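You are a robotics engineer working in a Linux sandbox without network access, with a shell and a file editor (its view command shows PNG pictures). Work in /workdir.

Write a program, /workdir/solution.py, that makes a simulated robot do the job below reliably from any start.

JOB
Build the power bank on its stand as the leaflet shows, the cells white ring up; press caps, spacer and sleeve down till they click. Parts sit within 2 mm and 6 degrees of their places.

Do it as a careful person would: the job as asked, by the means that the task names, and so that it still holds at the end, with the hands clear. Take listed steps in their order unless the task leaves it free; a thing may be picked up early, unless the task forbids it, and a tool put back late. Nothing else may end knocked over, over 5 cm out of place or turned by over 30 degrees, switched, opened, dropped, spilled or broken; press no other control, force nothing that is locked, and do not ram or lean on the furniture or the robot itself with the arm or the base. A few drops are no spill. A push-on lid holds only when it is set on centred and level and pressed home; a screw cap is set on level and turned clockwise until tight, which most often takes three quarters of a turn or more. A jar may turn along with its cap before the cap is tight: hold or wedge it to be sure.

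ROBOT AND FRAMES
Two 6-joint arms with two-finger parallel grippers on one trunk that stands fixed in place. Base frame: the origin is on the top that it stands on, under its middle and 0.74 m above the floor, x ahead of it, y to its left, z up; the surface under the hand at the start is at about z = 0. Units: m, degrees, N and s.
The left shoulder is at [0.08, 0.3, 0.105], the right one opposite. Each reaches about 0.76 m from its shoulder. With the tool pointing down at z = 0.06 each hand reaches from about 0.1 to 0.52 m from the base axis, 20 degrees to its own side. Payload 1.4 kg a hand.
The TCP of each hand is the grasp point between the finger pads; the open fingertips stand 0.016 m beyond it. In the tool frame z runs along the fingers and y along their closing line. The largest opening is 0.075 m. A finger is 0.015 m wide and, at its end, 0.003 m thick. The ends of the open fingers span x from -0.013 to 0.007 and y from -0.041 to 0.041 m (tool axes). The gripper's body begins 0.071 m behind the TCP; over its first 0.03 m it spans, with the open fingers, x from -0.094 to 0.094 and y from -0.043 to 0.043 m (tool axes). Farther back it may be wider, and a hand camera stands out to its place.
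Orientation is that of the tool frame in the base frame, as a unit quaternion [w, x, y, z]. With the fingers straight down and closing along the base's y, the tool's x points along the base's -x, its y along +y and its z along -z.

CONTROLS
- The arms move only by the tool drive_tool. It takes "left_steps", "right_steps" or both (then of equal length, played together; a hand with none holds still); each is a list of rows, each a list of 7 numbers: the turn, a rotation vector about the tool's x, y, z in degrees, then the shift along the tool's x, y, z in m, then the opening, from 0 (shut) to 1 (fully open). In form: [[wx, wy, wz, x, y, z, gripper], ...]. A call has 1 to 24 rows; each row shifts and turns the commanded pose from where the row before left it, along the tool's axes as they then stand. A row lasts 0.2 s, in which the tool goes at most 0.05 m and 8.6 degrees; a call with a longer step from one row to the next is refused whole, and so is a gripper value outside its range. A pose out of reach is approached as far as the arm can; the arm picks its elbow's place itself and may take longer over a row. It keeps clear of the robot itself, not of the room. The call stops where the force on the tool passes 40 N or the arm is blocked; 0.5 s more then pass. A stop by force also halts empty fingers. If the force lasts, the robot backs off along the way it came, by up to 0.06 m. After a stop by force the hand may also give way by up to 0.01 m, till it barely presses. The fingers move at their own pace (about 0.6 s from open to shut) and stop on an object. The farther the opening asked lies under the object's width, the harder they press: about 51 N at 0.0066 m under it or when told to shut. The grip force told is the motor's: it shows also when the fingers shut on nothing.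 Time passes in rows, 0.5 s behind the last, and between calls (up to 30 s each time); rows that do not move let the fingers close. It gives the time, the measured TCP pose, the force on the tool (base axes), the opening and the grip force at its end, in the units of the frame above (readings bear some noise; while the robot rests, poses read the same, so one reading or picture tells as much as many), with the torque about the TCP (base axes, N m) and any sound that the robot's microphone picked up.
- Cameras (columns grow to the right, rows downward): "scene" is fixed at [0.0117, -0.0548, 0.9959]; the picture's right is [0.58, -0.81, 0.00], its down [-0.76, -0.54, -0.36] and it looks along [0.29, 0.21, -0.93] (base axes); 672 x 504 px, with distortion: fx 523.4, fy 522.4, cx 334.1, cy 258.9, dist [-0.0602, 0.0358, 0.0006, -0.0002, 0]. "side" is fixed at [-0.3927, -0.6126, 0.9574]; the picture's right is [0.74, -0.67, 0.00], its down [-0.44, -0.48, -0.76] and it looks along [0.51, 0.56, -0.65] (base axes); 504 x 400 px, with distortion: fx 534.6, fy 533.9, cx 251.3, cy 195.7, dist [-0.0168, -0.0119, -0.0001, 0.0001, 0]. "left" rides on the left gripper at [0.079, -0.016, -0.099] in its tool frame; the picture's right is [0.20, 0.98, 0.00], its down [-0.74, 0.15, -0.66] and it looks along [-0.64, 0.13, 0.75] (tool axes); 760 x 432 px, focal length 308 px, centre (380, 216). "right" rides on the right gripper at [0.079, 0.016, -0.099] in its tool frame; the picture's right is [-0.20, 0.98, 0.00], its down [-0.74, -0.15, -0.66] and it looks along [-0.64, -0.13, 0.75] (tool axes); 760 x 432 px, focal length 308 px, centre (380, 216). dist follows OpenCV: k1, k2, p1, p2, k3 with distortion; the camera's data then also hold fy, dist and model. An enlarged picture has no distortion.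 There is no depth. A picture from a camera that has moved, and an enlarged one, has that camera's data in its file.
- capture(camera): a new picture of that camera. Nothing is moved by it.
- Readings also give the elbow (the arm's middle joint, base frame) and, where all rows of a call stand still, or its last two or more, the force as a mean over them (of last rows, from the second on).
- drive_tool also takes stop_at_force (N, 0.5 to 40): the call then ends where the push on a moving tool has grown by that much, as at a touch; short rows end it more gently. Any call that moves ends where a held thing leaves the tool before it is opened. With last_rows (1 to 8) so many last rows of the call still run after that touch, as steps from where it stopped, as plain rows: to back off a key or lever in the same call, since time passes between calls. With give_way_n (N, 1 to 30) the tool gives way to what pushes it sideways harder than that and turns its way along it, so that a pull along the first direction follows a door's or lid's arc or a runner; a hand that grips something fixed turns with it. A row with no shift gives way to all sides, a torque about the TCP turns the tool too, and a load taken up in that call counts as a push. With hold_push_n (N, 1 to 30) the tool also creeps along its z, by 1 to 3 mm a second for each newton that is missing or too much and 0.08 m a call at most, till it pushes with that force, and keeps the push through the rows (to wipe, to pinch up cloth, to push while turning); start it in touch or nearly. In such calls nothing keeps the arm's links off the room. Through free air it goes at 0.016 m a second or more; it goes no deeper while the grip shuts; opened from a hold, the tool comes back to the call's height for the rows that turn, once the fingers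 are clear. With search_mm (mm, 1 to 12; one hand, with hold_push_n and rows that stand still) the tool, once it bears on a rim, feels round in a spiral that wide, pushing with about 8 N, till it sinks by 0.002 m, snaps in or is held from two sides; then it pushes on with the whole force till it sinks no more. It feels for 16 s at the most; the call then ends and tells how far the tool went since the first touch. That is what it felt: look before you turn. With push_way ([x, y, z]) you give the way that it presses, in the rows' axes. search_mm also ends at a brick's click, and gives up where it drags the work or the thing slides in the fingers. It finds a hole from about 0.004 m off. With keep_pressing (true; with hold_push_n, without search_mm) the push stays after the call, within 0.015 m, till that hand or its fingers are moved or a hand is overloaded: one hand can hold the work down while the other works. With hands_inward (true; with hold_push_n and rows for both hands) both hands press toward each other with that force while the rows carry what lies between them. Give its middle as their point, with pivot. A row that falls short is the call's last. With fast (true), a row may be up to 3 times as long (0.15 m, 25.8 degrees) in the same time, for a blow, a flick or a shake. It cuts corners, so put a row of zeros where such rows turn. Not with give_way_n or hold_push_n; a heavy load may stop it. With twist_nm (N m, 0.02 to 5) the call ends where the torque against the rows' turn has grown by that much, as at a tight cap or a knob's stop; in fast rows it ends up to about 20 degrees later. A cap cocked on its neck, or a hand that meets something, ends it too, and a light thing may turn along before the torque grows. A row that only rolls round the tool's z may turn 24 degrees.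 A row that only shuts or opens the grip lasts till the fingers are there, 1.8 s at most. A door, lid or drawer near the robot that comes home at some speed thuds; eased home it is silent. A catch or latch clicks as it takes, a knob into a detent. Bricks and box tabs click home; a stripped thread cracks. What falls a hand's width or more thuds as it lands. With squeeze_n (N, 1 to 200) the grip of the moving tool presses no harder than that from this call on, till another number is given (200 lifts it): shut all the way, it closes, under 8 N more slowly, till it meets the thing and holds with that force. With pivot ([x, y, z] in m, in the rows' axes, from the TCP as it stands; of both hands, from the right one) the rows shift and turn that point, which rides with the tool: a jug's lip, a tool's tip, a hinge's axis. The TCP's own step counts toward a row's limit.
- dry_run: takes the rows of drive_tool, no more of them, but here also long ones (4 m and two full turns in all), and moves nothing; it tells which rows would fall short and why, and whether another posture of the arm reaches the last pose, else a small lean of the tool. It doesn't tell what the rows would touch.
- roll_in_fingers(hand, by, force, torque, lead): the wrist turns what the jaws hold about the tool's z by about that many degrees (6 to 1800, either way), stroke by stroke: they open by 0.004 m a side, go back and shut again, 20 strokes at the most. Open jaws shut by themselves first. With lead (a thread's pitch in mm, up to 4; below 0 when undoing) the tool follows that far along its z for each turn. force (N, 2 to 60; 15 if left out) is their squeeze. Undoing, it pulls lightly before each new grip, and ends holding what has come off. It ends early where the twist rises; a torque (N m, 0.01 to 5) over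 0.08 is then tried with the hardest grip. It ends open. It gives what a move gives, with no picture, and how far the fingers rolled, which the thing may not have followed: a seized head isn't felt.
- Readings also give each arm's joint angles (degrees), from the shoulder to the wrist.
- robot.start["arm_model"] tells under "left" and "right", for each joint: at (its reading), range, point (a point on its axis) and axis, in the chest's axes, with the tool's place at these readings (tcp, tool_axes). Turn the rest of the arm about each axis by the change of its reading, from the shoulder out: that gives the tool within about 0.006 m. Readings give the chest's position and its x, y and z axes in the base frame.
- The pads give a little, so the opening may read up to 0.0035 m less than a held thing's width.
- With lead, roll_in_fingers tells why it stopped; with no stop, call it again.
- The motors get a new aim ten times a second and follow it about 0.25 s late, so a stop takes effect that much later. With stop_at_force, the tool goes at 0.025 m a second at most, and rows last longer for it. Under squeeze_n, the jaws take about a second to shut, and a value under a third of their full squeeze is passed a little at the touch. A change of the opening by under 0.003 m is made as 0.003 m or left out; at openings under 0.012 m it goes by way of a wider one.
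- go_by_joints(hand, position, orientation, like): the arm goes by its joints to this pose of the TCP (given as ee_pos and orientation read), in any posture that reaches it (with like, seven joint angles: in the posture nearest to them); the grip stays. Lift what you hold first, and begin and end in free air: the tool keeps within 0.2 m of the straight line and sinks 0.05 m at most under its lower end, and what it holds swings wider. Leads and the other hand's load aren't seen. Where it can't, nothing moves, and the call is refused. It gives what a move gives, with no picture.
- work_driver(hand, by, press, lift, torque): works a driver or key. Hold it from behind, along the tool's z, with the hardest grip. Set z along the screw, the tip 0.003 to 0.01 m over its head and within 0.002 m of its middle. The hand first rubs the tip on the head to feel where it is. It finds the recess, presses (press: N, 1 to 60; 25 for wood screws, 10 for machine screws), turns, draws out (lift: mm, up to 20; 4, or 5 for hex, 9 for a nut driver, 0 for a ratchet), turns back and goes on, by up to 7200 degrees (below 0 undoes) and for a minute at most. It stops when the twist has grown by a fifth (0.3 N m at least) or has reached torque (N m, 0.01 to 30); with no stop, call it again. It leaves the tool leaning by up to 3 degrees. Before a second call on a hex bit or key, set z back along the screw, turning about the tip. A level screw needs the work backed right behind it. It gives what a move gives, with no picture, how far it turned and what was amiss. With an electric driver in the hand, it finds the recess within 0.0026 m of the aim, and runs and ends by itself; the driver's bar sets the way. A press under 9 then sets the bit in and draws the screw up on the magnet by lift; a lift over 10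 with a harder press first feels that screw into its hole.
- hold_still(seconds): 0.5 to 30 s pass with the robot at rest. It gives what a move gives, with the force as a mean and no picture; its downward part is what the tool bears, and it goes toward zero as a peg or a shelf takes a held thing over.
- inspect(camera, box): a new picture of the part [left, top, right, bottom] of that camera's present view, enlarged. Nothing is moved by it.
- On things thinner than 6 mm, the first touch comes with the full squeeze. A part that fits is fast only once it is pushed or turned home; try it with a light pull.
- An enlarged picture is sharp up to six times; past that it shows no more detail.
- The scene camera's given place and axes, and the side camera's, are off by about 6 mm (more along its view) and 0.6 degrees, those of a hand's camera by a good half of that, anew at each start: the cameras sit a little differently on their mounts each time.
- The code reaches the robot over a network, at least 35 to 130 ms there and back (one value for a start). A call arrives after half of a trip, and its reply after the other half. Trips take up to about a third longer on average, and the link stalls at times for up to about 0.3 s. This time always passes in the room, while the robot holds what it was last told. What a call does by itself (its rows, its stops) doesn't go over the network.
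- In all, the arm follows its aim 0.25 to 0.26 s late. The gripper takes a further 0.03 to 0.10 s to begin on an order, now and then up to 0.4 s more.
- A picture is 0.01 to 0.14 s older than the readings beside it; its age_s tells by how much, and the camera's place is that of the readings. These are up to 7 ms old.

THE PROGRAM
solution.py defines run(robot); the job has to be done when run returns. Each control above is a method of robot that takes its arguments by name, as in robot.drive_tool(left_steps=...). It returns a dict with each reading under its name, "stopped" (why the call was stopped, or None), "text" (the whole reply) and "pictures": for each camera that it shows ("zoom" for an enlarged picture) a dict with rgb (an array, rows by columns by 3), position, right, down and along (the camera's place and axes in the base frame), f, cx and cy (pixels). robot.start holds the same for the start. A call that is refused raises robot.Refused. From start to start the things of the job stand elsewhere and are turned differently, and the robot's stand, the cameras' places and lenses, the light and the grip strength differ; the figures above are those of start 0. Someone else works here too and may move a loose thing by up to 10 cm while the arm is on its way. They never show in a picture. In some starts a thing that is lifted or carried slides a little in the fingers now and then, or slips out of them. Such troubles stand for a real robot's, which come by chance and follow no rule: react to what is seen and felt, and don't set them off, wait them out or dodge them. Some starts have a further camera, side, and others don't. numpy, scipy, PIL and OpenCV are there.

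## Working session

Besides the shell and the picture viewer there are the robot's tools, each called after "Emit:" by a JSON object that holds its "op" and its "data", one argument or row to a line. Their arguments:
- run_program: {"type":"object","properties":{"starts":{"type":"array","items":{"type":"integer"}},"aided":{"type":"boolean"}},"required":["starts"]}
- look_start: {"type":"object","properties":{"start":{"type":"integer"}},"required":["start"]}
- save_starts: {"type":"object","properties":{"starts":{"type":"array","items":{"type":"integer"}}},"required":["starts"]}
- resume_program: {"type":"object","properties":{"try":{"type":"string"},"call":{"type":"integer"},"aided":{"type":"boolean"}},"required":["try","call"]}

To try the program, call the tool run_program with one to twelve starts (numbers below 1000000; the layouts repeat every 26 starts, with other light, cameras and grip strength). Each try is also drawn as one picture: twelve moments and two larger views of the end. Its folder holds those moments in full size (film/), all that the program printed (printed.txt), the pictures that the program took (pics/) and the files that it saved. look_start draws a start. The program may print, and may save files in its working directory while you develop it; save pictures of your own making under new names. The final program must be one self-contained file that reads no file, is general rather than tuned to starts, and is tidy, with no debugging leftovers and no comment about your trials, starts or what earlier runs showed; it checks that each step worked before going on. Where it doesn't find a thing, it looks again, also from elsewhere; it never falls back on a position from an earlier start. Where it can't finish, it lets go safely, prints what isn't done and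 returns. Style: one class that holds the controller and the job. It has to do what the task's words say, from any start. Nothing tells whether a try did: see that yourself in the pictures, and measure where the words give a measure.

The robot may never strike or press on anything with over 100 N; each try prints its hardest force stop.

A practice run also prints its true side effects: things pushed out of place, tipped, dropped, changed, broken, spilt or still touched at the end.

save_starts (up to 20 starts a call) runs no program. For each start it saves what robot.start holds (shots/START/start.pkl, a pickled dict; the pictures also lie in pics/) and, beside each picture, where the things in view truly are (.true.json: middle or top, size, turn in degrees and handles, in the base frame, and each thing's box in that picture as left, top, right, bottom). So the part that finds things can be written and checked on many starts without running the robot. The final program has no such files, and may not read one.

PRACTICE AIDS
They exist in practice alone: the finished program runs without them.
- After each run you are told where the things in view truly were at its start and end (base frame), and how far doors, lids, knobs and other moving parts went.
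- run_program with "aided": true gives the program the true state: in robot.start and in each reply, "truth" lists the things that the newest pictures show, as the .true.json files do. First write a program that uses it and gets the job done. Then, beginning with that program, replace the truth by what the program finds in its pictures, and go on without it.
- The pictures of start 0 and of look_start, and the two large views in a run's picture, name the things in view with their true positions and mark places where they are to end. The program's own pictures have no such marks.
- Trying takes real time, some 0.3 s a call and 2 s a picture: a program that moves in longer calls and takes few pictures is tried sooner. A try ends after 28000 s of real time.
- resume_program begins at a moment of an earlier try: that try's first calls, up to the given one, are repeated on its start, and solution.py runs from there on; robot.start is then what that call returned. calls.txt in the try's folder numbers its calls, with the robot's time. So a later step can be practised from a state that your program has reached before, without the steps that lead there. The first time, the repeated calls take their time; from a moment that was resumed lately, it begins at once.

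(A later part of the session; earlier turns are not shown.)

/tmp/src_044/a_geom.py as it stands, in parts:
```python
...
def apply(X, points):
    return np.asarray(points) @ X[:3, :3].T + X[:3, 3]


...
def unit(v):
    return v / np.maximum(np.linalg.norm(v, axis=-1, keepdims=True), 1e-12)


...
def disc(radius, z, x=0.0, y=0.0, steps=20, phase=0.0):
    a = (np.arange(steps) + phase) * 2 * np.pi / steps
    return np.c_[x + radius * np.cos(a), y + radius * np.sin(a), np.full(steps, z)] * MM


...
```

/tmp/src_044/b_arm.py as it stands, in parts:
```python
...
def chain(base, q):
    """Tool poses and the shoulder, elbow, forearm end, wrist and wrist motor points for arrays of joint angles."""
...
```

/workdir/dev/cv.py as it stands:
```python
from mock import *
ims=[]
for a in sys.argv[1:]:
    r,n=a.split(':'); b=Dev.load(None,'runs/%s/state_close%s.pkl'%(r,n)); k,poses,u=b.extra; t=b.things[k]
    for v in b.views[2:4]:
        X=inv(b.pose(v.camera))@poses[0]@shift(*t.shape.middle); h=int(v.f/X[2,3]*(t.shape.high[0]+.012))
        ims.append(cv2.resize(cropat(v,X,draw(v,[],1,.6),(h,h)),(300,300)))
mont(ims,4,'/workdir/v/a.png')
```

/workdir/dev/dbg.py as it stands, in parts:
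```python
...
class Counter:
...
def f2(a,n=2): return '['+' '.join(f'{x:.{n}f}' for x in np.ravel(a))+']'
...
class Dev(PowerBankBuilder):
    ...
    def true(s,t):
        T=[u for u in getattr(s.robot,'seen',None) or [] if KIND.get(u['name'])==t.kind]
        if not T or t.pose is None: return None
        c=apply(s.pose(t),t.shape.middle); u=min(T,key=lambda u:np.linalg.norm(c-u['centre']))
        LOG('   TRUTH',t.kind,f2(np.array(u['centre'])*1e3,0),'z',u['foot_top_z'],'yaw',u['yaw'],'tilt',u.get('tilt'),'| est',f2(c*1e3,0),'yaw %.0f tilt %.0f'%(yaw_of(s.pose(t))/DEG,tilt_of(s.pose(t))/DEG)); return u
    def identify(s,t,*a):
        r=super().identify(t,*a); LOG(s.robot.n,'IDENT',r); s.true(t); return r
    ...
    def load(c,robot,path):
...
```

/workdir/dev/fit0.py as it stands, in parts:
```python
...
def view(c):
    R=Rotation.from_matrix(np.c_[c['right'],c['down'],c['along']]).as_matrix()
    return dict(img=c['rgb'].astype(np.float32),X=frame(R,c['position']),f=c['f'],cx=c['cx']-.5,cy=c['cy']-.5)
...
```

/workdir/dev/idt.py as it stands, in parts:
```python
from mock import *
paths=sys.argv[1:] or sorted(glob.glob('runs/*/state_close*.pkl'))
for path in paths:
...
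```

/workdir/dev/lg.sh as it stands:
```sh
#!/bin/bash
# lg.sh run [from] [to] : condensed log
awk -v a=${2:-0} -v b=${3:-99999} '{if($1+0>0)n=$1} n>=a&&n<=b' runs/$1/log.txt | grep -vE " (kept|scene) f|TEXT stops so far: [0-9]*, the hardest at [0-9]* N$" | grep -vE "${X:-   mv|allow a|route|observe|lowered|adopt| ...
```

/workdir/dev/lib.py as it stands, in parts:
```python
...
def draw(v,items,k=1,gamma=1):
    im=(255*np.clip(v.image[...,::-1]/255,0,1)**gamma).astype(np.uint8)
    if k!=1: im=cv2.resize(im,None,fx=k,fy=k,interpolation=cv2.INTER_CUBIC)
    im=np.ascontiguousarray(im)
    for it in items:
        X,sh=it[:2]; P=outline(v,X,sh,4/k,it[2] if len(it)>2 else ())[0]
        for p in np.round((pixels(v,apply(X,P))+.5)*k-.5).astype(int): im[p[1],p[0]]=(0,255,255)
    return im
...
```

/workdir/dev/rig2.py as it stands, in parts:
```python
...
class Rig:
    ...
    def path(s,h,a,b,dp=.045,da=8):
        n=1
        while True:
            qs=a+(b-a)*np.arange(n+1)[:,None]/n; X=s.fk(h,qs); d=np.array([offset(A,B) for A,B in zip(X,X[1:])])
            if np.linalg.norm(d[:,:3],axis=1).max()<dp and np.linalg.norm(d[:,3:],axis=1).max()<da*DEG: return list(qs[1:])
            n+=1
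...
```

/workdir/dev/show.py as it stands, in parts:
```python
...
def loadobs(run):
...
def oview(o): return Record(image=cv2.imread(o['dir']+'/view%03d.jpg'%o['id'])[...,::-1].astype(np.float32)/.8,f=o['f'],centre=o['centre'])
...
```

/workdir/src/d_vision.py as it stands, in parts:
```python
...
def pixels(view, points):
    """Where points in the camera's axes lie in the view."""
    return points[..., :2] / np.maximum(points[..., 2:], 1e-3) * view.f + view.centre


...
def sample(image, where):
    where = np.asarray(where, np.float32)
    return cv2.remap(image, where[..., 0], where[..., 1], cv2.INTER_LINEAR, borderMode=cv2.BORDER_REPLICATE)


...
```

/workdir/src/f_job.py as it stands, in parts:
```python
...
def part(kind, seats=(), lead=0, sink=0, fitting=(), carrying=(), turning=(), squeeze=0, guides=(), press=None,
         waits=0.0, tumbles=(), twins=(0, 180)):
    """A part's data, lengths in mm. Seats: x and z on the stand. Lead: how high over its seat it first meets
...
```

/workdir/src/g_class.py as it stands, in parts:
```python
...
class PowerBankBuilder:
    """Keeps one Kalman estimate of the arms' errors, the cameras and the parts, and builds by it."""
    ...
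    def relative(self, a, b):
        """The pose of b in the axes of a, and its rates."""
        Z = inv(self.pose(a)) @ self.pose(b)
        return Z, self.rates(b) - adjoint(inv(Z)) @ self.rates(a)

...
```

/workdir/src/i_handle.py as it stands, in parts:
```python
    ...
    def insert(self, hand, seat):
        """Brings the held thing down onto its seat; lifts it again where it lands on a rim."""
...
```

Emit:
{"op": "run_program", "data": {
  "starts": [6,5],
  "aided": true
}}

```text
start 6: the program ran to its end; ended at 697 s after 427 calls; force stops 0; side effects: none; picture: runs/045_start6/film.png
truly, at the start (base frame, m): steel assembly stand middle [0.152, 0.047, 0.009], turned -100.0 degrees; copper contact plate middle [0.221, 0.375, 0.015], turned -111.0 degrees; purple round cell middle [0.408, -0.216, 0.033], turned -64.0 degrees; purple round cell middle [0.172, 0.18, 0.033], turned 27.0 degrees; purple round cell middle [0.311, 0.065, 0.033], turned 11.0 degrees; purple round cell middle [0.445, 0.039, 0.033], turned -39.0 degrees; purple round cell middle [0.435, 0.179, 0.033], turned 121.0 degrees; red cell bridge middle [0.249, 0.29, 0.013], turned -104.0 degrees; green charger board middle [0.325, 0.335, 0.018], turned -111.0 degrees; black foot cap middle [0.169, 0.395, 0.018], turned -111.0 degrees; white cell spacer middle [0.404, 0.132, 0.011], turned -174.0 degrees; blue metal sleeve middle [0.448, -0.114, 0.015], turned 77.0 degrees; grey top cap middle [0.13, -0.125, 0.004], turned 173.0 degrees; orange dust cap middle [0.142, -0.066, 0.005], turned 106.0 degrees; orange dust cap middle [0.294, 0.007, 0.005], turned 112.0 degrees; teal phone back middle [0.324, -0.39, 0.031], turned -90.0 degrees
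truly, at the end (base frame, m): steel assembly stand middle [0.152, 0.047, 0.009], turned -100.0 degrees; copper contact plate middle [0.299, 0.155, 0.002], turned -150.0 degrees; purple round cell middle [0.408, -0.216, 0.033], turned -64.0 degrees; purple round cell middle [0.172, 0.18, 0.033], turned 27.0 degrees; purple round cell middle [0.263, 0.065, 0.033], turned 11.0 degrees; purple round cell middle [0.445, 0.039, 0.033], turned -39.0 degrees; purple round cell middle [0.435, 0.179, 0.033], turned 121.0 degrees; red cell bridge middle [0.249, 0.29, 0.013], turned -104.0 degrees; green charger board middle [0.368, 0.201, 0.005], turned 127.0 degrees; black foot cap middle [0.391, 0.277, 0.005], turned -121.0 degrees; white cell spacer middle [0.405, 0.132, 0.011], turned -173.0 degrees; blue metal sleeve middle [0.448, -0.114, 0.015], turned 77.0 degrees; grey top cap middle [0.13, -0.125, 0.004], turned 173.0 degrees; orange dust cap middle [0.235, 0.186, 0.005], turned -60.0 degrees; orange dust cap middle [0.264, 0.007, 0.005], turned 29.0 degrees; black cell holder middle [0.354, -0.045, 0.008], turned -90.0 degrees
fetched dust cap 0
fetched plate 0
board the board was not gripped well
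board the board was not gripped well
board the board was not gripped well
fetched dust cap 0
foot cap the left arm was stopped: stopped in row 4 (left hand): the arm was blocked; the commanded pose is now the measured one
fetched foot cap 1
fetched cell 0

start 5: the program ran to its end; ended at 868 s after 537 calls; force stops 0; side effects: none; picture: runs/045_start5/film.png
truly, at the start (base frame, m): steel assembly stand middle [0.318, 0.335, 0.009], turned -91.0 degrees; copper contact plate middle [0.286, 0.569, 0.015], turned -87.0 degrees; purple round cell middle [0.171, 0.199, 0.033], turned -99.0 degrees; purple round cell middle [0.305, 0.218, 0.033], turned 109.0 degrees; purple round cell middle [0.231, 0.149, 0.033], turned 70.0 degrees; purple round cell middle [0.312, 0.041, 0.033], turned 33.0 degrees; purple round cell middle [0.438, 0.341, 0.033], turned -170.0 degrees; red cell bridge middle [0.097, 0.527, 0.008], turned 76.0 degrees; green charger board middle [0.397, 0.576, 0.018], turned -87.0 degrees; black foot cap middle [0.23, 0.566, 0.018], turned -87.0 degrees; white cell spacer middle [0.158, 0.018, 0.011], turned -1.0 degrees; blue metal sleeve middle [0.474, 0.081, 0.015], turned 163.0 degrees; grey top cap middle [0.167, 0.395, 0.004], turned 63.0 degrees; orange dust cap middle [0.239, 0.377, 0.005], turned -22.0 degrees; orange dust cap middle [0.123, 0.267, 0.005], turned 173.0 degrees; teal phone back middle [0.324, -0.19, 0.031], turned -90.0 degrees
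truly, at the end (base frame, m): steel assembly stand middle [0.318, 0.335, 0.009], turned -91.0 degrees; copper contact plate middle [0.236, 0.337, 0.002], turned -90.0 degrees; purple round cell middle [0.171, 0.199, 0.033], turned -99.0 degrees; purple round cell middle [0.305, 0.218, 0.033], turned 109.0 degrees; purple round cell middle [0.414, 0.277, 0.033], turned 142.0 degrees; purple round cell middle [0.312, 0.041, 0.033], turned 33.0 degrees; purple round cell middle [0.438, 0.341, 0.033], turned -170.0 degrees; red cell bridge middle [0.097, 0.527, 0.008], turned 76.0 degrees; green charger board middle [0.417, 0.454, 0.005], turned 180.0 degrees; black foot cap middle [0.176, 0.096, 0.005], turned 149.0 degrees; white cell spacer middle [0.158, 0.018, 0.011], turned -1.0 degrees; blue metal sleeve middle [0.474, 0.081, 0.015], turned 163.0 degrees; grey top cap middle [0.167, 0.395, 0.004], turned 63.0 degrees; orange dust cap middle [0.264, 0.46, 0.005], turned 169.0 degrees; orange dust cap middle [0.248, 0.219, 0.005], turned 36.0 degrees; black cell holder middle [0.354, 0.155, 0.008], turned -90.0 degrees
fetched dust cap 0
plate the plate was not gripped well
plate the plate was not gripped well
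fetched plate 2
fetched board 0
dust cap the left arm was stopped: stopped in row 22 (left hand): the held thing left the tool; the commanded pose is now the measured one
dust cap the dust cap was not gripped well
fetched dust cap 2
fetched foot cap 0
foot cap the left arm was stopped: stopped in row 20 (left hand): the held thing left the tool; the commanded pose is now the measured one
fetched foot cap 1
fetched cell 0
```

```bash
cd /workdir && X="   mv|allow a|route|observe|lowered|adopt|fingers|SNAP|identify|INJECT|injected|thud" W=150 dev/lg.sh 045_start6 37
```

```text
43 width dust cap 11.00
45 LOST dust cap [243 9 206]
59 rough dust cap [226 -65 6]
   TRUTH dust cap [230 -68 5] z [-0.003, 0.012] yaw 160.0 tilt 58 | est [225 -63 5] yaw 162 tilt 19
66 IDENT True
   TRUTH dust cap [230 -68 5] z [-0.003, 0.012] yaw 160.0 tilt 58 | est [226 -65 5] yaw 161 tilt 58
66 PLAN dust cap [224 -68 2] tilt 58 right w20 skew [0 0] tip [0 0 7] lean -18 roll -0 cost 11.7 aside
72 width dust cap 19.10
81 PLAN dust cap [230 -23 -0] tilt 0 left w12 skew [0 0] tip [0 0 5] lean -0 roll -0 cost 0.1 seat 26/-1
94 width dust cap 11.00
   TRUTH dust cap [228 37 183] z [0.177, 0.188] yaw 80.0 tilt 5 | est [227 40 182] yaw -100 tilt 6
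FETCHED dust cap
   TRUTH dust cap [264 7 5] z [0.0, 0.009] yaw 29.0 tilt 0 | est [260 9 4] yaw -150 tilt 0
105 PLAN plate [212 379 13] tilt 0 left w21 skew [0 0] tip [0 0 -1] lean 0 roll 0 cost 0.0 seat 0/-1
113 width plate 20.60
116 LOST plate [261 117 108]
131 rough plate [273 156 5]
   TRUTH plate [281 154 2] z [0.0, 0.003] yaw 132.0 tilt 0 | est [275 157 1] yaw 135 tilt 177
138 IDENT True
   TRUTH plate [281 154 2] z [0.0, 0.003] yaw 132.0 tilt 0 | est [273 158 2] yaw 132 tilt 1
138 PLAN plate [273 158 0] tilt 1 left w21 skew [0 0] tip [0 0 0] lean 10 roll -1 cost 1.2 seat 0/-1
146 width plate 20.60
   TRUTH plate [214 34 93] z [0.091, 0.096] yaw 80.0 tilt 1 | est [209 37 96] yaw -100 tilt 1
FETCHED plate
   TRUTH plate [299 155 2] z [0.0, 0.003] yaw -150.0 tilt 0 | est [292 159 2] yaw 30 tilt 0
157 PLAN board [317 339 13] tilt 0 left w18 skew [0 0] tip [0 0 -1] lean -0 roll 0 cost 0.0 seat 0/-1
163 width board 18.60
165 LOST board [328 155 124]
179 rough board [338 184 18]
   TRUTH board [348 185 7] z [0.0, 0.013] yaw 126.0 tilt 10 | est [341 187 7] yaw -55 tilt 2
186 IDENT True
   TRUTH board [348 185 7] z [0.0, 0.013] yaw 126.0 tilt 10 | est [339 191 4] yaw -54 tilt 170
186 PLAN board [340 191 9] tilt 170 left w18 skew [0 0] tip [0 -0 5] lean 9 roll -10 cost 30.4 aside
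199 width board 11.60
TROUBLE2 the board was not gripped well
214 PLAN board [339 189 9] tilt 170 left w18 skew [0 0] tip [0 -0 5] lean -11 roll -10 cost 32.1 aside
229 width board 4.90
TROUBLE2 the board was not gripped well
244 PLAN board [344 194 9] tilt 170 left w18 skew [0 0] tip [0 -0 3] lean 28 roll -10 cost 32.3 aside
258 width board 5.20
TROUBLE2 the board was not gripped well
260 PLAN dust cap [137 -64 0] tilt 0 left w12 skew [0 0] tip [0 0 5] lean 0 roll -0 cost 0.1 seat 26/-1
272 width dust cap 11.00
274 LOST dust cap [230 -6 183]
288 rough dust cap [195 -106 6]
   TRUTH dust cap [198 -107 5] z [-0.003, 0.012] yaw -29.0 tilt 58 | est [195 -106 6] yaw 137 tilt 43
295 IDENT True
   TRUTH dust cap [198 -107 5] z [-0.003, 0.012] yaw -29.0 tilt 58 | est [192 -105 5] yaw 151 tilt 59
295 PLAN dust cap [190 -109 3] tilt 59 right w20 skew [0 0] tip [0 0 7] lean -19 roll 1 cost 12.1 aside
301 width dust cap 18.80
311 PLAN dust cap [232 -53 -0] tilt 0 left w12 skew [0 0] tip [0 0 5] lean -0 roll 0 cost 0.3 seat 26/-1
319 width dust cap 11.00
   TRUTH dust cap [231 33 181] z [0.175, 0.187] yaw -101.0 tilt 8 | est [229 37 181] yaw -100 tilt 8
FETCHED dust cap
   TRUTH dust cap [235 186 5] z [0.0, 0.009] yaw -60.0 tilt 0 | est [228 191 4] yaw -60 tilt 0
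330 PLAN foot cap [157 388 13] tilt 1 left w29 skew [0 0] tip [0 0 3] lean -9 roll 0 cost 1.5 seat 0/-1
   TEXT the left forearm leant on something, up to 11 N
   TEXT the left forearm leant on something, up to 17 N | stopped in row 9 (left hand): the arm was blocked; the commanded pose is now the measured on
   TEXT the left forearm leant on something, up to 5 N
TROUBLE the left arm was stopped: stopped in row 9 (left hand): the arm was blocked; the commanded pose is now the measured one
   TEXT the left forearm leant on something, up to 14 N | stopped in row 4 (left hand): the arm was blocked; the commanded pose is now the measured on
   TEXT the left forearm leant on something, up to 8 N
TROUBLE2 the left arm was stopped: stopped in row 4 (left hand): the arm was blocked; the commanded pose is now the measured one
   TEXT the left forearm leant on something, up to 9 N
352 LOST board [347 201 4]
352 rough board [350 203 11]
   TRUTH board [368 201 5] z [0.0, 0.01] yaw 127.0 tilt 0 | est [358 205 5] yaw 129 tilt 1
360 IDENT False
   TRUTH board [368 201 5] z [0.0, 0.01] yaw 127.0 tilt 0 | est [358 205 5] yaw 129 tilt 0
360 PLAN foot cap [156 395 13] tilt 1 left w29 skew [0 0] tip [32 0 3] lean 11 roll 0 cost 4.1 seat 0/-1
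368 width foot cap 28.40
   TRUTH foot cap [215 36 92] z [0.087, 0.098] yaw 80.0 tilt 1 | est [208 39 96] yaw -100 tilt 0
FETCHED foot cap
   TRUTH foot cap [391 277 5] z [0.0, 0.01] yaw -121.0 tilt 0 | est [381 279 5] yaw 60 tilt 0
380 PLAN cell [306 69 0] tilt 0 left w18 skew [0 0] tip [0 0 50] lean 0 roll -0 cost 0.0 seat -42/-1
386 width cell 17.40
388 LOST cell [288 48 74]
402 rough cell [288 48 32]
   TRUTH cell [307 57 33] z [0.0, 0.065] yaw 5.0 tilt 0 | est [303 62 33] yaw -39 tilt 2
410 IDENT True
   TRUTH cell [307 57 33] z [0.0, 0.065] yaw 5.0 tilt 0 | est [301 62 33] yaw 113 tilt 0
410 PLAN cell [301 62 0] tilt 0 left w18 skew [0 0] tip [0 0 50] lean 0 roll 0 cost 0.0 seat -42/-1
417 width cell 17.40
   TRUTH cell [211 -17 126] z [0.094, 0.159] yaw 61.0 tilt 2 | est [208 -13 129] yaw -100 tilt 2
FETCHED cell
   TRUTH cell [263 65 33] z [0.0, 0.065] yaw 11.0 tilt 0 | est [258 71 33] yaw -150 tilt 0
```

```bash
cd /workdir && X="   mv|allow a|route|observe|lowered|adopt|fingers|SNAP|identify|INJECT|injected|thud" W=150 dev/lg.sh 045_start5 37
```

```text
45 width dust cap 11.10
47 LOST dust cap [274 383 130]
61 rough dust cap [237 393 5]
   TRUTH dust cap [244 391 5] z [-0.003, 0.012] yaw -71.0 tilt 58 | est [239 393 5] yaw -78 tilt 60
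68 IDENT True
   TRUTH dust cap [244 391 5] z [-0.003, 0.012] yaw -71.0 tilt 58 | est [239 391 5] yaw -71 tilt 58
68 PLAN dust cap [243 392 3] tilt 58 left w12 skew [-30 0] tip [0 0 5] lean -0 roll -28 cost 18.5 aside
77 width dust cap 10.50
87 PLAN dust cap [260 460 -0] tilt 0 left w12 skew [0 0] tip [0 0 5] lean -0 roll 0 cost 0.0 seat 26/1
93 width dust cap 11.20
   TRUTH dust cap [277 378 185] z [0.179, 0.19] yaw -92.0 tilt 7 | est [276 378 185] yaw 89 tilt 7
FETCHED dust cap
   TRUTH dust cap [265 459 5] z [0.0, 0.009] yaw 179.0 tilt 0 | est [259 460 4] yaw -0 tilt 0
103 PLAN plate [280 573 13] tilt 0 left w21 skew [0 0] tip [0 0 -1] lean 0 roll -0 cost 0.0 seat 0/1
109 width plate 20.50
111 LOST plate [256 349 121]
125 rough plate [286 408 10]
   TRUTH plate [290 404 16] z [0.014, 0.017] yaw -94.0 tilt 0 | est [287 408 9] yaw 88 tilt 151
132 IDENT True
   TRUTH plate [290 404 16] z [0.014, 0.017] yaw -94.0 tilt 0 | est [284 406 15] yaw 87 tilt 0
132 PLAN plate [284 406 14] tilt 0 left w21 skew [0 0] tip [0 0 -1] lean -0 roll 0 cost 1.5 seat 0/1
146 width plate 15.90
TROUBLE2 the plate was not gripped well
161 PLAN plate [284 404 14] tilt 1 left w21 skew [0 0] tip [0 0 0] lean -10 roll -1 cost 1.7 seat 0/1
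175 width plate 0.10
TROUBLE2 the plate was not gripped well
191 PLAN plate [284 408 14] tilt 1 left w21 skew [0 0] tip [0 0 1] lean -20 roll 1 cost 3.2 seat 0/1
201 width plate 20.80
   TRUTH plate [254 339 98] z [0.096, 0.101] yaw -95.0 tilt 1 | est [249 338 98] yaw 86 tilt 2
FETCHED plate
   TRUTH plate [236 337 2] z [0.0, 0.003] yaw -90.0 tilt 0 | est [231 338 2] yaw 91 tilt 0
211 PLAN board [392 580 13] tilt 0 left w18 skew [0 0] tip [0 0 -1] lean -0 roll -0 cost 0.8 seat 0/1
218 width board 5.10
TROUBLE the board was not gripped well
233 PLAN board [392 581 13] tilt 0 left w18 skew [0 0] tip [0 0 0] lean 20 roll -0 cost 2.8 seat 0/1
240 width board 18.20
   TRUTH board [393 337 172] z [0.165, 0.179] yaw -90.0 tilt 3 | est [393 339 171] yaw 90 tilt 3
FETCHED board
   TRUTH board [417 454 5] z [0.0, 0.01] yaw 180.0 tilt 0 | est [412 460 5] yaw 0 tilt 0
251 PLAN dust cap [120 268 -0] tilt 0 left w12 skew [0 -18] tip [0 0 7] lean -28 roll 9 cost 33.7 aside
   TEXT stopped in row 17 (left hand): the arm was blocked (arm near the robot's body); the commanded pose is now the measured one
TROUBLE the left arm was stopped: stopped in row 17 (left hand): the arm was blocked (arm near the robot's body); the commanded pose is now the measur
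267 PLAN dust cap [120 268 -0] tilt 0 left w12 skew [0 -18] tip [0 0 7] lean -28 roll 9 cost 39.5 aside
273 width dust cap 11.20
283 PLAN dust cap [109 130 0] tilt 0 left w12 skew [0 0] tip [0 0 5] lean 0 roll -0 cost 0.1 seat 26/1
289 width dust cap 11.10
291 LOST dust cap [281 242 139]
TROUBLE2 the left arm was stopped: stopped in row 22 (left hand): the held thing left the tool; the commanded pose is now the measured one
305 rough dust cap [257 194 9]
   TRUTH dust cap [264 194 5] z [0.0, 0.009] yaw 19.0 tilt 180 | est [260 194 3] yaw -173 tilt 77
312 IDENT True
   TRUTH dust cap [264 194 5] z [0.0, 0.009] yaw 19.0 tilt 180 | est [260 197 4] yaw -161 tilt 180
312 PLAN dust cap [260 197 9] tilt 180 left w6 skew [0 0] tip [0 0 3] lean 20 roll 0 cost 32.6 aside
319 width dust cap 10.80
TROUBLE2 the dust cap was not gripped well
334 PLAN dust cap [259 195 9] tilt 180 left w6 skew [0 0] tip [0 0 3] lean 20 roll 0 cost 37.3 aside
340 width dust cap 5.70
342 meeting [290 50 190] 10.17 [5 0 20]
352 met [1.97 0.48 1.21 -1.19 0.88 -0.66]
353 met [-0.08 1.40 1.02 -0.18 0.08 0.04]
354 width dust cap 10.70
366 PLAN dust cap [169 73 0] tilt 0 left w12 skew [0 0] tip [0 0 5] lean 0 roll 0 cost 0.0 seat -26/1
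374 width dust cap 10.90
   TRUTH dust cap [284 325 189] z [0.183, 0.195] yaw 88.0 tilt 8 | est [279 324 186] yaw 89 tilt 7
FETCHED dust cap
   TRUTH dust cap [239 221 5] z [0.0, 0.009] yaw 89.0 tilt 0 | est [231 220 4] yaw 89 tilt 0
385 PLAN foot cap [223 569 13] tilt 0 left w29 skew [0 0] tip [0 0 3] lean -0 roll 0 cost 0.2 seat 0/1
393 width foot cap 28.50
395 LOST foot cap [259 364 117]
409 rough foot cap [276 446 10]
   TRUTH foot cap [278 446 16] z [0.005, 0.027] yaw -93.0 tilt 6 | est [273 447 15] yaw -92 tilt 175
417 IDENT True
   TRUTH foot cap [278 446 16] z [0.005, 0.027] yaw -93.0 tilt 6 | est [272 448 16] yaw -93 tilt 5
417 PLAN foot cap [272 447 11] tilt 5 left w29 skew [0 0] tip [0 0 3] lean -5 roll -0 cost 0.6 seat 0/1
423 width foot cap 28.50
   TRUTH foot cap [252 338 97] z [0.091, 0.102] yaw -92.0 tilt 1 | est [249 338 98] yaw 88 tilt 0
FETCHED foot cap
   TEXT stopped in row 20 (left hand): the held thing left the tool; the commanded pose is now the measured one
427 LOST foot cap [223 197 93]
TROUBLE2 the left arm was stopped: stopped in row 20 (left hand): the held thing left the tool; the commanded pose is now the measured one
441 LOST dust cap [234 220 4]
441 rough foot cap [239 188 11]
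   TRUTH foot cap [244 190 5] z [0.0, 0.01] yaw -163.0 tilt 0 | est [239 190 7] yaw 20 tilt 176
449 IDENT True
   TRUTH foot cap [244 190 5] z [0.0, 0.01] yaw -163.0 tilt 0 | est [240 192 5] yaw 17 tilt 1
449 rough dust cap [247 219 9]
   TRUTH dust cap [250 221 5] z [-0.003, 0.012] yaw 37.0 tilt 58 | est [247 221 6] yaw 28 tilt 21
457 IDENT True
   TRUTH dust cap [250 221 5] z [-0.003, 0.012] yaw 37.0 tilt 58 | est [245 222 5] yaw 38 tilt 58
457 PLAN foot cap [240 192 0] tilt 1 left w29 skew [0 0] tip [32 0 5] lean 29 roll 1 cost 11.4 seat 0/-1
469 width foot cap 28.60
   TRUTH foot cap [385 337 97] z [0.092, 0.102] yaw 90.0 tilt 0 | est [380 336 94] yaw -90 tilt 2
FETCHED foot cap
   TRUTH foot cap [176 96 5] z [0.0, 0.01] yaw 149.0 tilt 0 | est [172 98 5] yaw -30 tilt 0
483 PLAN cell [228 150 0] tilt 0 left w18 skew [0 0] tip [0 0 50] lean 0 roll 0 cost 0.0 seat -42/-1
490 width cell 17.30
492 LOST cell [301 177 120]
507 rough cell [260 105 12]
   TRUTH cell [265 105 9] z [-0.003, 0.021] yaw 12.0 tilt 90 | est [262 104 10] yaw -169 tilt 93
515 IDENT True
   TRUTH cell [265 105 9] z [-0.003, 0.021] yaw 12.0 tilt 90 | est [262 106 9] yaw -167 tilt 90
515 PLAN cell [269 75 10] tilt 90 left w18 skew [0 0] tip [-5 0 52] lean 40 roll -0 cost 11.9 seat 21/-1
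524 width cell 17.20
   TRUTH cell [258 349 121] z [0.088, 0.154] yaw -68.0 tilt 177 | est [255 351 123] yaw -91 tilt 3
FETCHED cell
   TRUTH cell [414 277 33] z [0.0, 0.065] yaw 142.0 tilt 180 | est [412 279 33] yaw 120 tilt 0
```

```bash
cd /workdir && export OMP_NUM_THREADS=1; grep -h "identify" runs/045_start*/log.txt | cut -c1-200; ls runs/045_start5/state_close* runs/045_start6/state_close* | tr '\n' ' '; python3 dev/cv.py 045_start5:515 045_start6:186 045_start6:360 045_start5:312
```

```text
68 identify dust cap 60:152/96 119:45/63 34:0/0 145:-37/0 66:-31/0 113:-31/0 0r:0/49 59r:167/96 59r:-51/35 90r:15/54 90r:27/57 180r:20/55
132 identify plate 150:381/95 29:882/96 149:379/95 30:886/96 158:423/97 21:889/96 0r:964/96 180r:465/97
312 identify dust cap 77:45/65 102:26/58 52:0/0 127:0/0 50:-30/36 129:-3/48 0r:35/60 59r:55/66 59r:22/56 90r:12/53 90r:-6/47 179r:130/93
417 identify foot cap 175:72/56 4:13/50 0r:465/84 180r:278/74
449 identify foot cap 175:361/86 4:530/94 174:359/86 5:528/94 168:342/84 11:528/94 0r:575/94 180r:397/86
457 identify dust cap 20:1/50 159:-5/48 35:0/0 144:0/0 91:-19/38 88:-42/28 0r:-25/41 59r:139/87 59r:-2/48 90r:-3/48 90r:1/49 180r:-18/43
515 identify cell 93:319/87 86:447/99 88:406/95 91:334/88 65:167/69 114:252/77 0r:-417/16 90r:441/97 90r:434/93
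66 identify dust cap 18:-33/41 161:-72/24 141:0/0 38:0/0 94:-63/21 85:-55/22 0r:-85/28 59r:129/85 59r:-25/42 90r:-78/27 90r:-59/32 180r:-29/40
138 identify plate 177:608/100 2:915/86 174:608/100 5:913/86 177:608/100 2:915/86 0r:1001/86 180r:666/99
186 identify board 1:252/62 178:318/75 6:-32/48 173:-138/37 15:104/52 164:192/63 0r:60/50
295 identify dust cap 42:117/78 137:-46/35 140:0/0 39:0/0 115:-24/37 64:-53/20 0r:-85/27 59r:126/84 59r:-63/30 90r:-79/27 90r:-52/34 180r:-64/30
360 identify board 1:151/51 178:95/51 4:118/49 175:56/48 12:10/46 167:-56/39 0r:162/51
410 identify cell 1:435/89 178:209/80 4:435/89 175:216/81 116:-208/23 63:-169/26 0r:487/89 90r:-294/18 90r:-223/23
runs/045_start5/state_close132.pkl runs/045_start5/state_close312.pkl runs/045_start5/state_close417.pkl runs/045_start5/state_close449.pkl runs/045_start5/state_close457.pkl runs/045_start5/state_close515.pkl runs/045_start5/state_close68.pkl runs/045_start6/state_close138.pkl runs/045_start6/state_close186.pkl runs/045_start6/state_close295.pkl runs/045_start6/state_close360.pkl runs/045_start6/state_close410.pkl runs/045_start6/state_close66.pkl 
```

View /workdir/v/a.png

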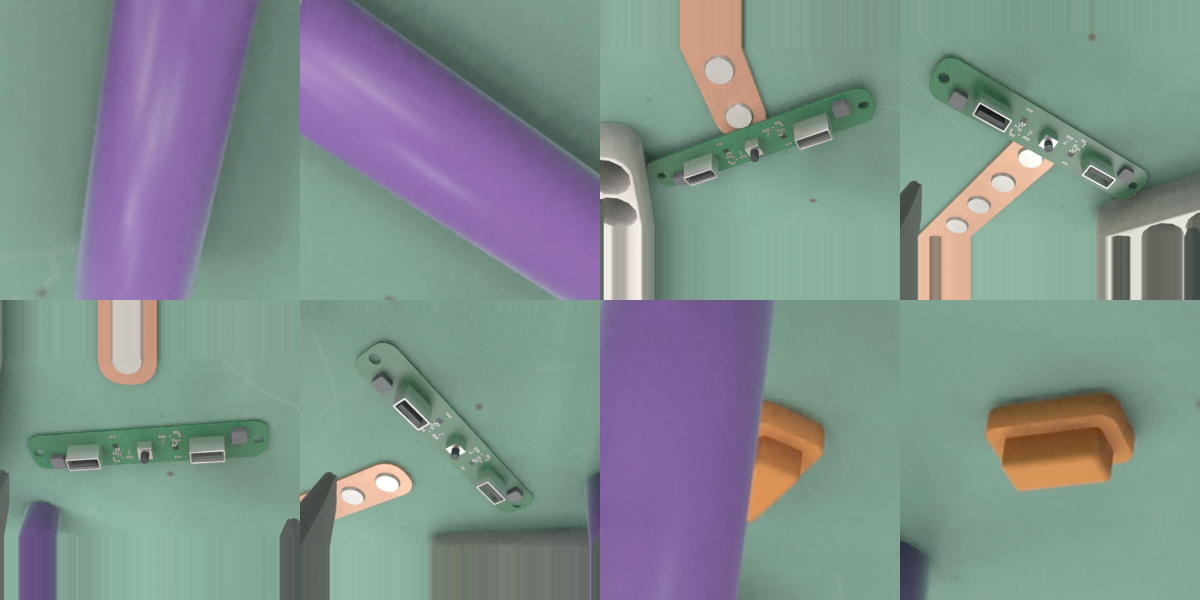

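```bash
cd /workdir && export OMP_NUM_THREADS=1; cat > /tmp/v1.py <<'E'
import sys; sys.path.insert(0,'/workdir/dev')
from show import *
from dbg import *
b=Dev.load(None,'runs/045_start5/state_close515.pkl')
ims=[cv2.resize(draw(v,[],1,.7),(600,340)) for v in b.views[2:4]]
O=loadobs('045_start5')+loadobs('045_start6')
L=[o for o in O if o['kind']=='board' and o['good'] and o['f']>400 and o['fit'].match>.85]
print([(o['n'],round(o['f']),round(o['fit'].match,2)) for o in L])
for o in L[:2]+L[-2:]:
    v=oview(o); X=o['fit'].pose
    for z in (10.2,):
        g=np.stack(np.meshgrid(np.arange(-50,50,1/12),np.arange(-10,10,1/12)),-1); P=np.dstack([g,np.full(g.shape[:2],z)])*MM
        im=(255*np.clip(sample(v.image,pixels(v,apply(X,P)))[...,::-1]/255,0,1)**.7).astype(np.uint8).copy()
        for x in PORTS:
            cv2.rectangle(im,(int((x-6.3+50)*12),int((10-2.5)*12)),(int((x+6.3+50)*12),int(12.5*12)),(0,0,255),1)
        ims+=[im[:,:600],im[:,600:]]
cv2.imwrite('v/a.png',np.vstack([np.hstack(ims[k:k+2]) for k in range(0,len(ims),2)]))
E
python3 /tmp/v1.py
```

```text
[(215, 597, np.float64(0.88)), (161, 599, np.float64(0.89)), (186, 1230, np.float64(0.85)), (186, 1230, np.float64(0.86)), (360, 1230, np.float64(0.89)), (360, 1230, np.float64(0.89)), (360, 1230, np.float64(0.89)), (360, 1230, np.float64(0.89))]
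```

View /workdir/v/a.png

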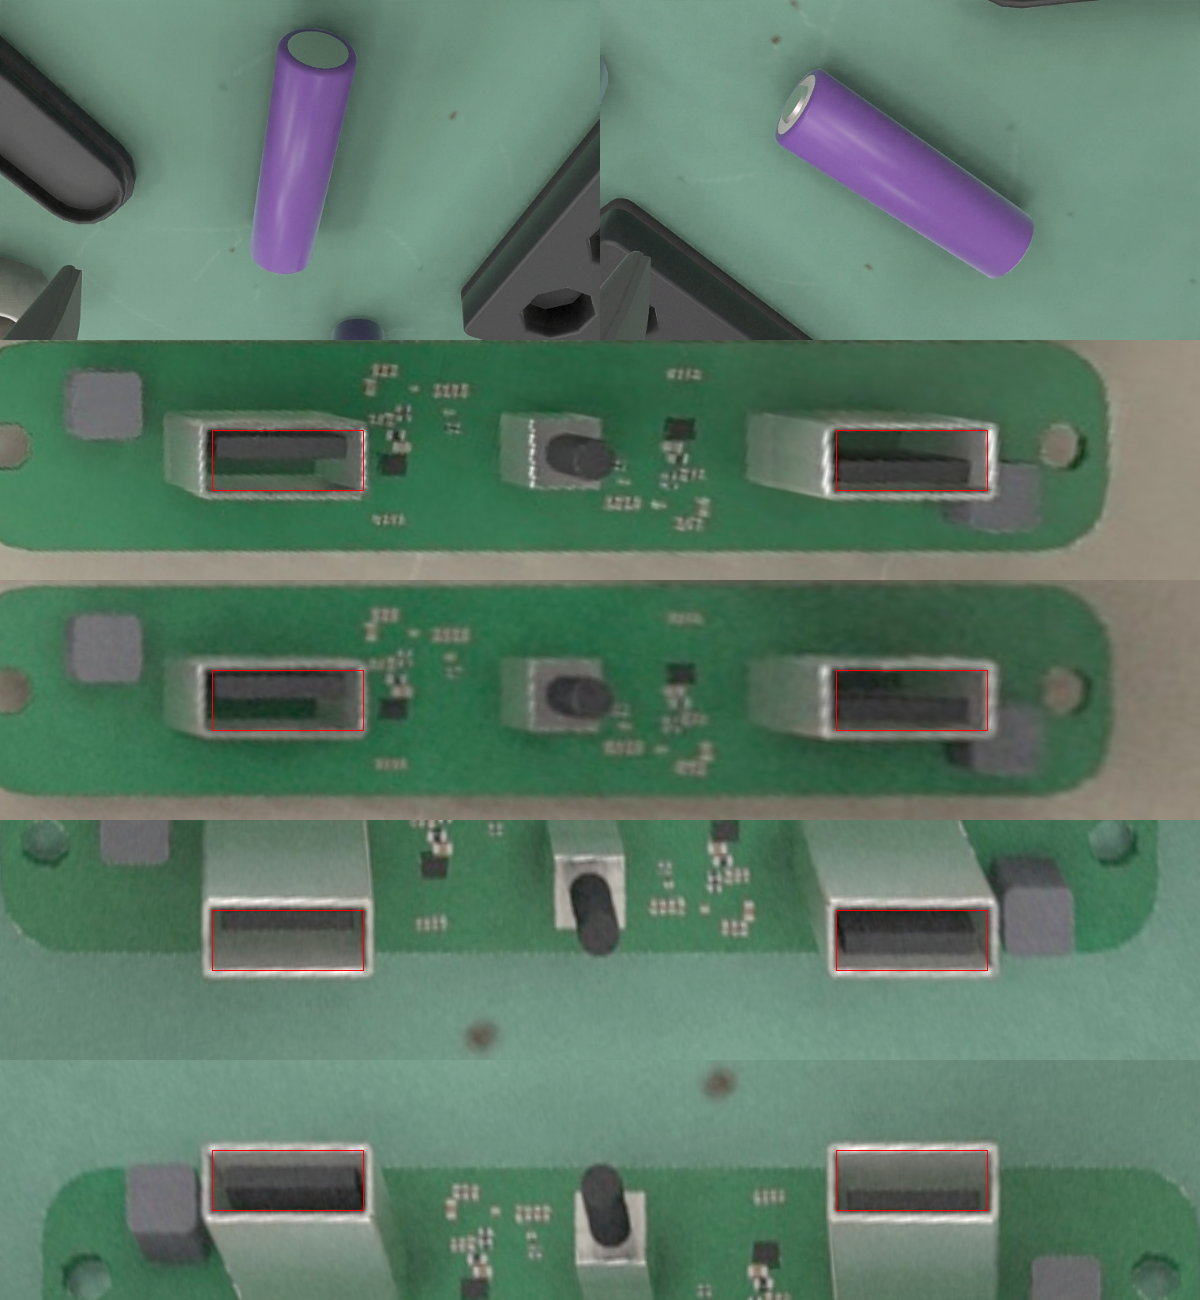

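```bash
cd /workdir && export OMP_NUM_THREADS=1; grep -l '"tilt"' shots/*/pics/*.true.json | wc -l; cat > /tmp/v2.py <<'E'
import sys; sys.path.insert(0,'/workdir/dev')
from show import *
from dbg import *
def nub(view,X):
    where=pixels(view,apply(X,[disc(r,64.3) for r in np.linspace(2.5,5.8,10)]))
    white=sample(view.image,where).min(-1)
    return np.median(np.ptp(white,axis=0))/white.mean(), white[-3:].mean()
def patch(v,X):
    g=np.stack(np.meshgrid(np.arange(-10,10,.2),np.arange(-10,10,.2)),-1); P=np.dstack([g,np.full(g.shape[:2],64.3)])*MM
    im=(255*np.clip(sample(v.image,pixels(v,apply(X,P)))[...,::-1]/255,0,1)**.7).astype(np.uint8).copy()
    cv2.putText(im,'%.2f %.0f'%nub(v,X),(0,12),0,.45,(0,255,255)); cv2.putText(im,'%.2f %.0f'%(facing(X),v.f/X[2,3]/1e3),(0,98),0,.45,(0,255,255)); return im
def facing(X): return unit(inv(X)[:3,3]-EZ*.064)[2]
ims=[]
for p in sorted(glob.glob('runs/*/state_close*.pkl')):
    b=Dev.load(None,p); k,poses,u=b.extra; t=b.things[k]
    if t.kind!='cell': continue
    b.note=lambda *a:None
    if not PowerBankBuilder.identify(b,t,poses,b.views[2:4]): continue
    for v in b.views[2:4]:
        for T in t.part.twins:
            X=b.relative(v.camera,t)[0]@T
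            if facing(X)>.15: ims.append(patch(v,X))
while len(ims)%12: ims.append(ims[0]*0)
for run,lo in (('045_start5',520),('045_start5',480),('044_start5',90),('044_start6',66),('039_start0',0),('041_start12',0),('041_start13',0)):
    try: L=[o for o in loadobs(run) if o['kind']=='cell' and o['good'] and o['n']>lo and o['f']>400 and (o['held'] or lo) and not o['built'] and facing(o['fit'].pose)>.15]
    except Exception as e: continue
    for o in L[:6]: ims.append(patch(oview(o),o['fit'].pose))
    while len(ims)%6: ims.append(ims[0]*0)
while len(ims)%12: ims.append(ims[0]*0)
cv2.imwrite('v/a.png',np.vstack([np.hstack(ims[k:k+12]) for k in range(0,len(ims),12)]))
E
python3 /tmp/v2.py
```

```text
160
```

View /workdir/v/a.png

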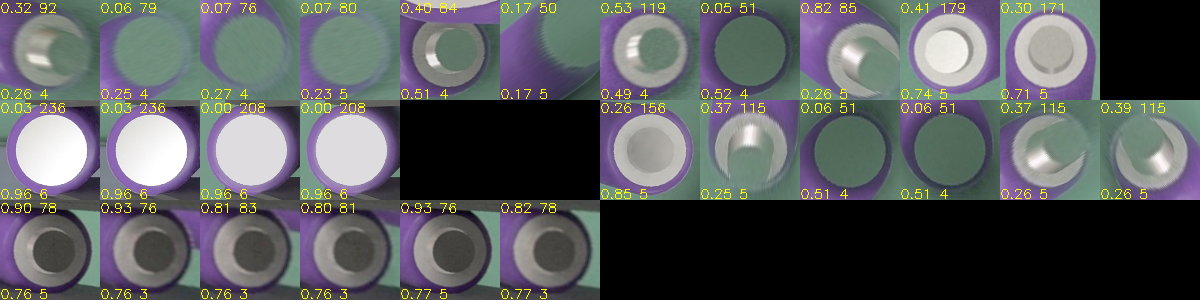

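```bash
cd /workdir && export OMP_NUM_THREADS=1; python3 - <<'E'
import json,glob,collections
c=collections.Counter()
for f in glob.glob('shots/*/pics/*scene*.true.json'):
    d=json.load(open(f)); d=d if isinstance(d,list) else d.get('things') or list(d.values())[0]
    for t in d:
        if t.get('tilt'): c[t['name'],t['tilt']]+=1
print(c)
E
X="SNAP|adopt|identify" W=190 dev/lg.sh 045_start6 330 339; python3 - <<'E'
import sys; sys.path.insert(0,'/workdir/dev')
from dbg import *
M=[]
with open('runs/045_start6/moves.pkl','rb') as f:
    while 1:
        try: M.append(pickle.load(f))
        except EOFError: break
for m in M:
    if 331<=m['n']<=338 or 361<=m['n']<=368:
        X,J=chain(BASES[m['hand']],m['r1']); print(m['n'],m['who'][1:3],f2(m['r1']/DEG,0),'tcp',f2(X[:3,3]*1e3,0),'elbow',f2(J[1]*1e3,0),'fore',f2(J[2]*1e3,0))
E
```

```text
Counter({('blue metal sleeve', 90): 28, ('red cell bridge', 4): 1})
330 observe dust cap left f307 OK m0.86 s1.00 [-0.9 -0.0 -0.8 -0.2 0.3 -0.5]
   TRUTH dust cap [235 186 5] z [0.0, 0.009] yaw -60.0 tilt 0 | est [228 191 4] yaw -60 tilt 0
330 PLAN foot cap [157 388 13] tilt 1 left w29 skew [0 0] tip [0 0 3] lean -9 roll 0 cost 1.5 seat 0/-1
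330 route left 0.0 [-38 -2 35 52 -13 38 52 -13 38]
332    mv l 27 t547 d [89.3 -11.6 3.1 14.3 -2.8 -39.6] miss [-0.45 -1.72 0.51 0.07 0.25 -0.60] F [1.1 1.8 0.6]
333 observe foot cap left f307 OK m1.00 s1.00 [6.0 5.5 1.9 0.3 0.6 0.1]
   TEXT the left forearm leant on something, up to 11 N
334    mv l 5 t549 d [2.3 4.9 3.6 -6.9 0.2 2.4] miss [-0.19 -1.12 -0.16 1.34 0.01 -0.26] F [0.2 -1.8 1.8]
335 observe foot cap left f533 OK m1.00 s1.00 [1.5 -0.2 0.8 0.2 1.0 0.0]
   TEXT the left forearm leant on something, up to 17 N | stopped in row 9 (left hand): the arm was blocked; the commanded pose is now the measured one
   TEXT the left forearm leant on something, up to 5 N
337    mv l 9 t553 d [0.3 4.3 2.6 -6.1 -0.1 0.4] miss [-0.35 -2.15 -0.23 3.33 -0.31 0.38] F [0.9 -1.7 -0.9]
TROUBLE the left arm was stopped: stopped in row 9 (left hand): the arm was blocked; the commanded pose is now the measured one
337 route left 0.0 [53 -9 44 30 -8 13 30 -8 13]
   TEXT the left forearm leant on something, up to 14 N | stopped in row 4 (left hand): the arm was blocked; the commanded pose is now the measured one
   TEXT the left forearm leant on something, up to 8 N
339    mv l 9 t555 d [-23.2 0.7 -31.8 19.7 4.0 14.5] miss [23.00 -0.32 31.26 -18.74 -3.80 -13.60] F [2.9 -1.4 -0.1]
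TROUBLE2 the left arm was stopped: stopped in row 4 (left hand): the arm was blocked; the commanded pose is now the measured one
339 route left 0.0 [53 -8 44 30 -8 13 30 -8 13]
   TEXT the left forearm leant on something, up to 9 N
332 ['follow', 'follow'] [51 -15 39 71 -4 -17] tcp [166 392 82] elbow [30 263 360] fore [186 456 316]
334 ['follow', 'follow'] [53 -11 42 66 -4 -15] tcp [162 400 57] elbow [42 276 364] fore [186 469 289]
336 ['follow', 'follow'] [53 -9 45 62 -4 -15] tcp [162 397 40] elbow [47 283 366] fore [188 470 271]
337 ['follow', 'follow'] [53 -9 44 63 -4 -15] tcp [160 396 42] elbow [48 283 366] fore [188 471 272]
338 ['follow', 'follow'] [52 -8 43 64 -4 -13] tcp [162 394 45] elbow [50 288 367] fore [195 472 274]
362 ['follow', 'follow'] [50 -24 42 60 3 -18] tcp [173 429 82] elbow [3 231 346] fore [164 425 326]
364 ['follow', 'follow'] [50 -22 48 54 3 -18] tcp [174 429 54] elbow [9 238 349] fore [166 429 298]
366 ['follow', 'follow'] [49 -21 52 48 3 -19] tcp [176 427 33] elbow [12 244 352] fore [169 427 278]
367 ['follow', 'follow'] [49 -22 52 48 3 -19] tcp [177 428 36] elbow [9 241 350] fore [167 425 280]
368 ['grip', 'close_on'] [49 -22 52 48 3 -19] tcp [177 428 35] elbow [10 241 351] fore [167 425 280]
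```

```bash
cd /workdir && ls runs/045_start6/film runs/045_start6/pics | head -20; python3 -c "
import cv2,glob,numpy as np
f=sorted(glob.glob('shots/6/pics/*.png')); print(f)
ims=[cv2.imread(x) for x in f if 'scene' in x or 'side' in x]
cv2.imwrite('v/a.png',np.hstack([cv2.resize(i,None,fx=504/i.shape[0],fy=504/i.shape[0]) for i in ims]))"
```

```text
runs/045_start6/film:
00_0s.png
01_43s.png
02_67s.png
03_109s.png
04_141s.png
05_196s.png
06_248s.png
07_333s.png
08_397s.png
09_535s.png
10_622s.png
11_697s.png

runs/045_start6/pics:
000_left.json
000_left.png
000_right.json
000_right.png
000_scene.json
['shots/6/pics/000_left.png', 'shots/6/pics/000_right.png', 'shots/6/pics/000_scene.png', 'shots/6/pics/000_side.png']
```

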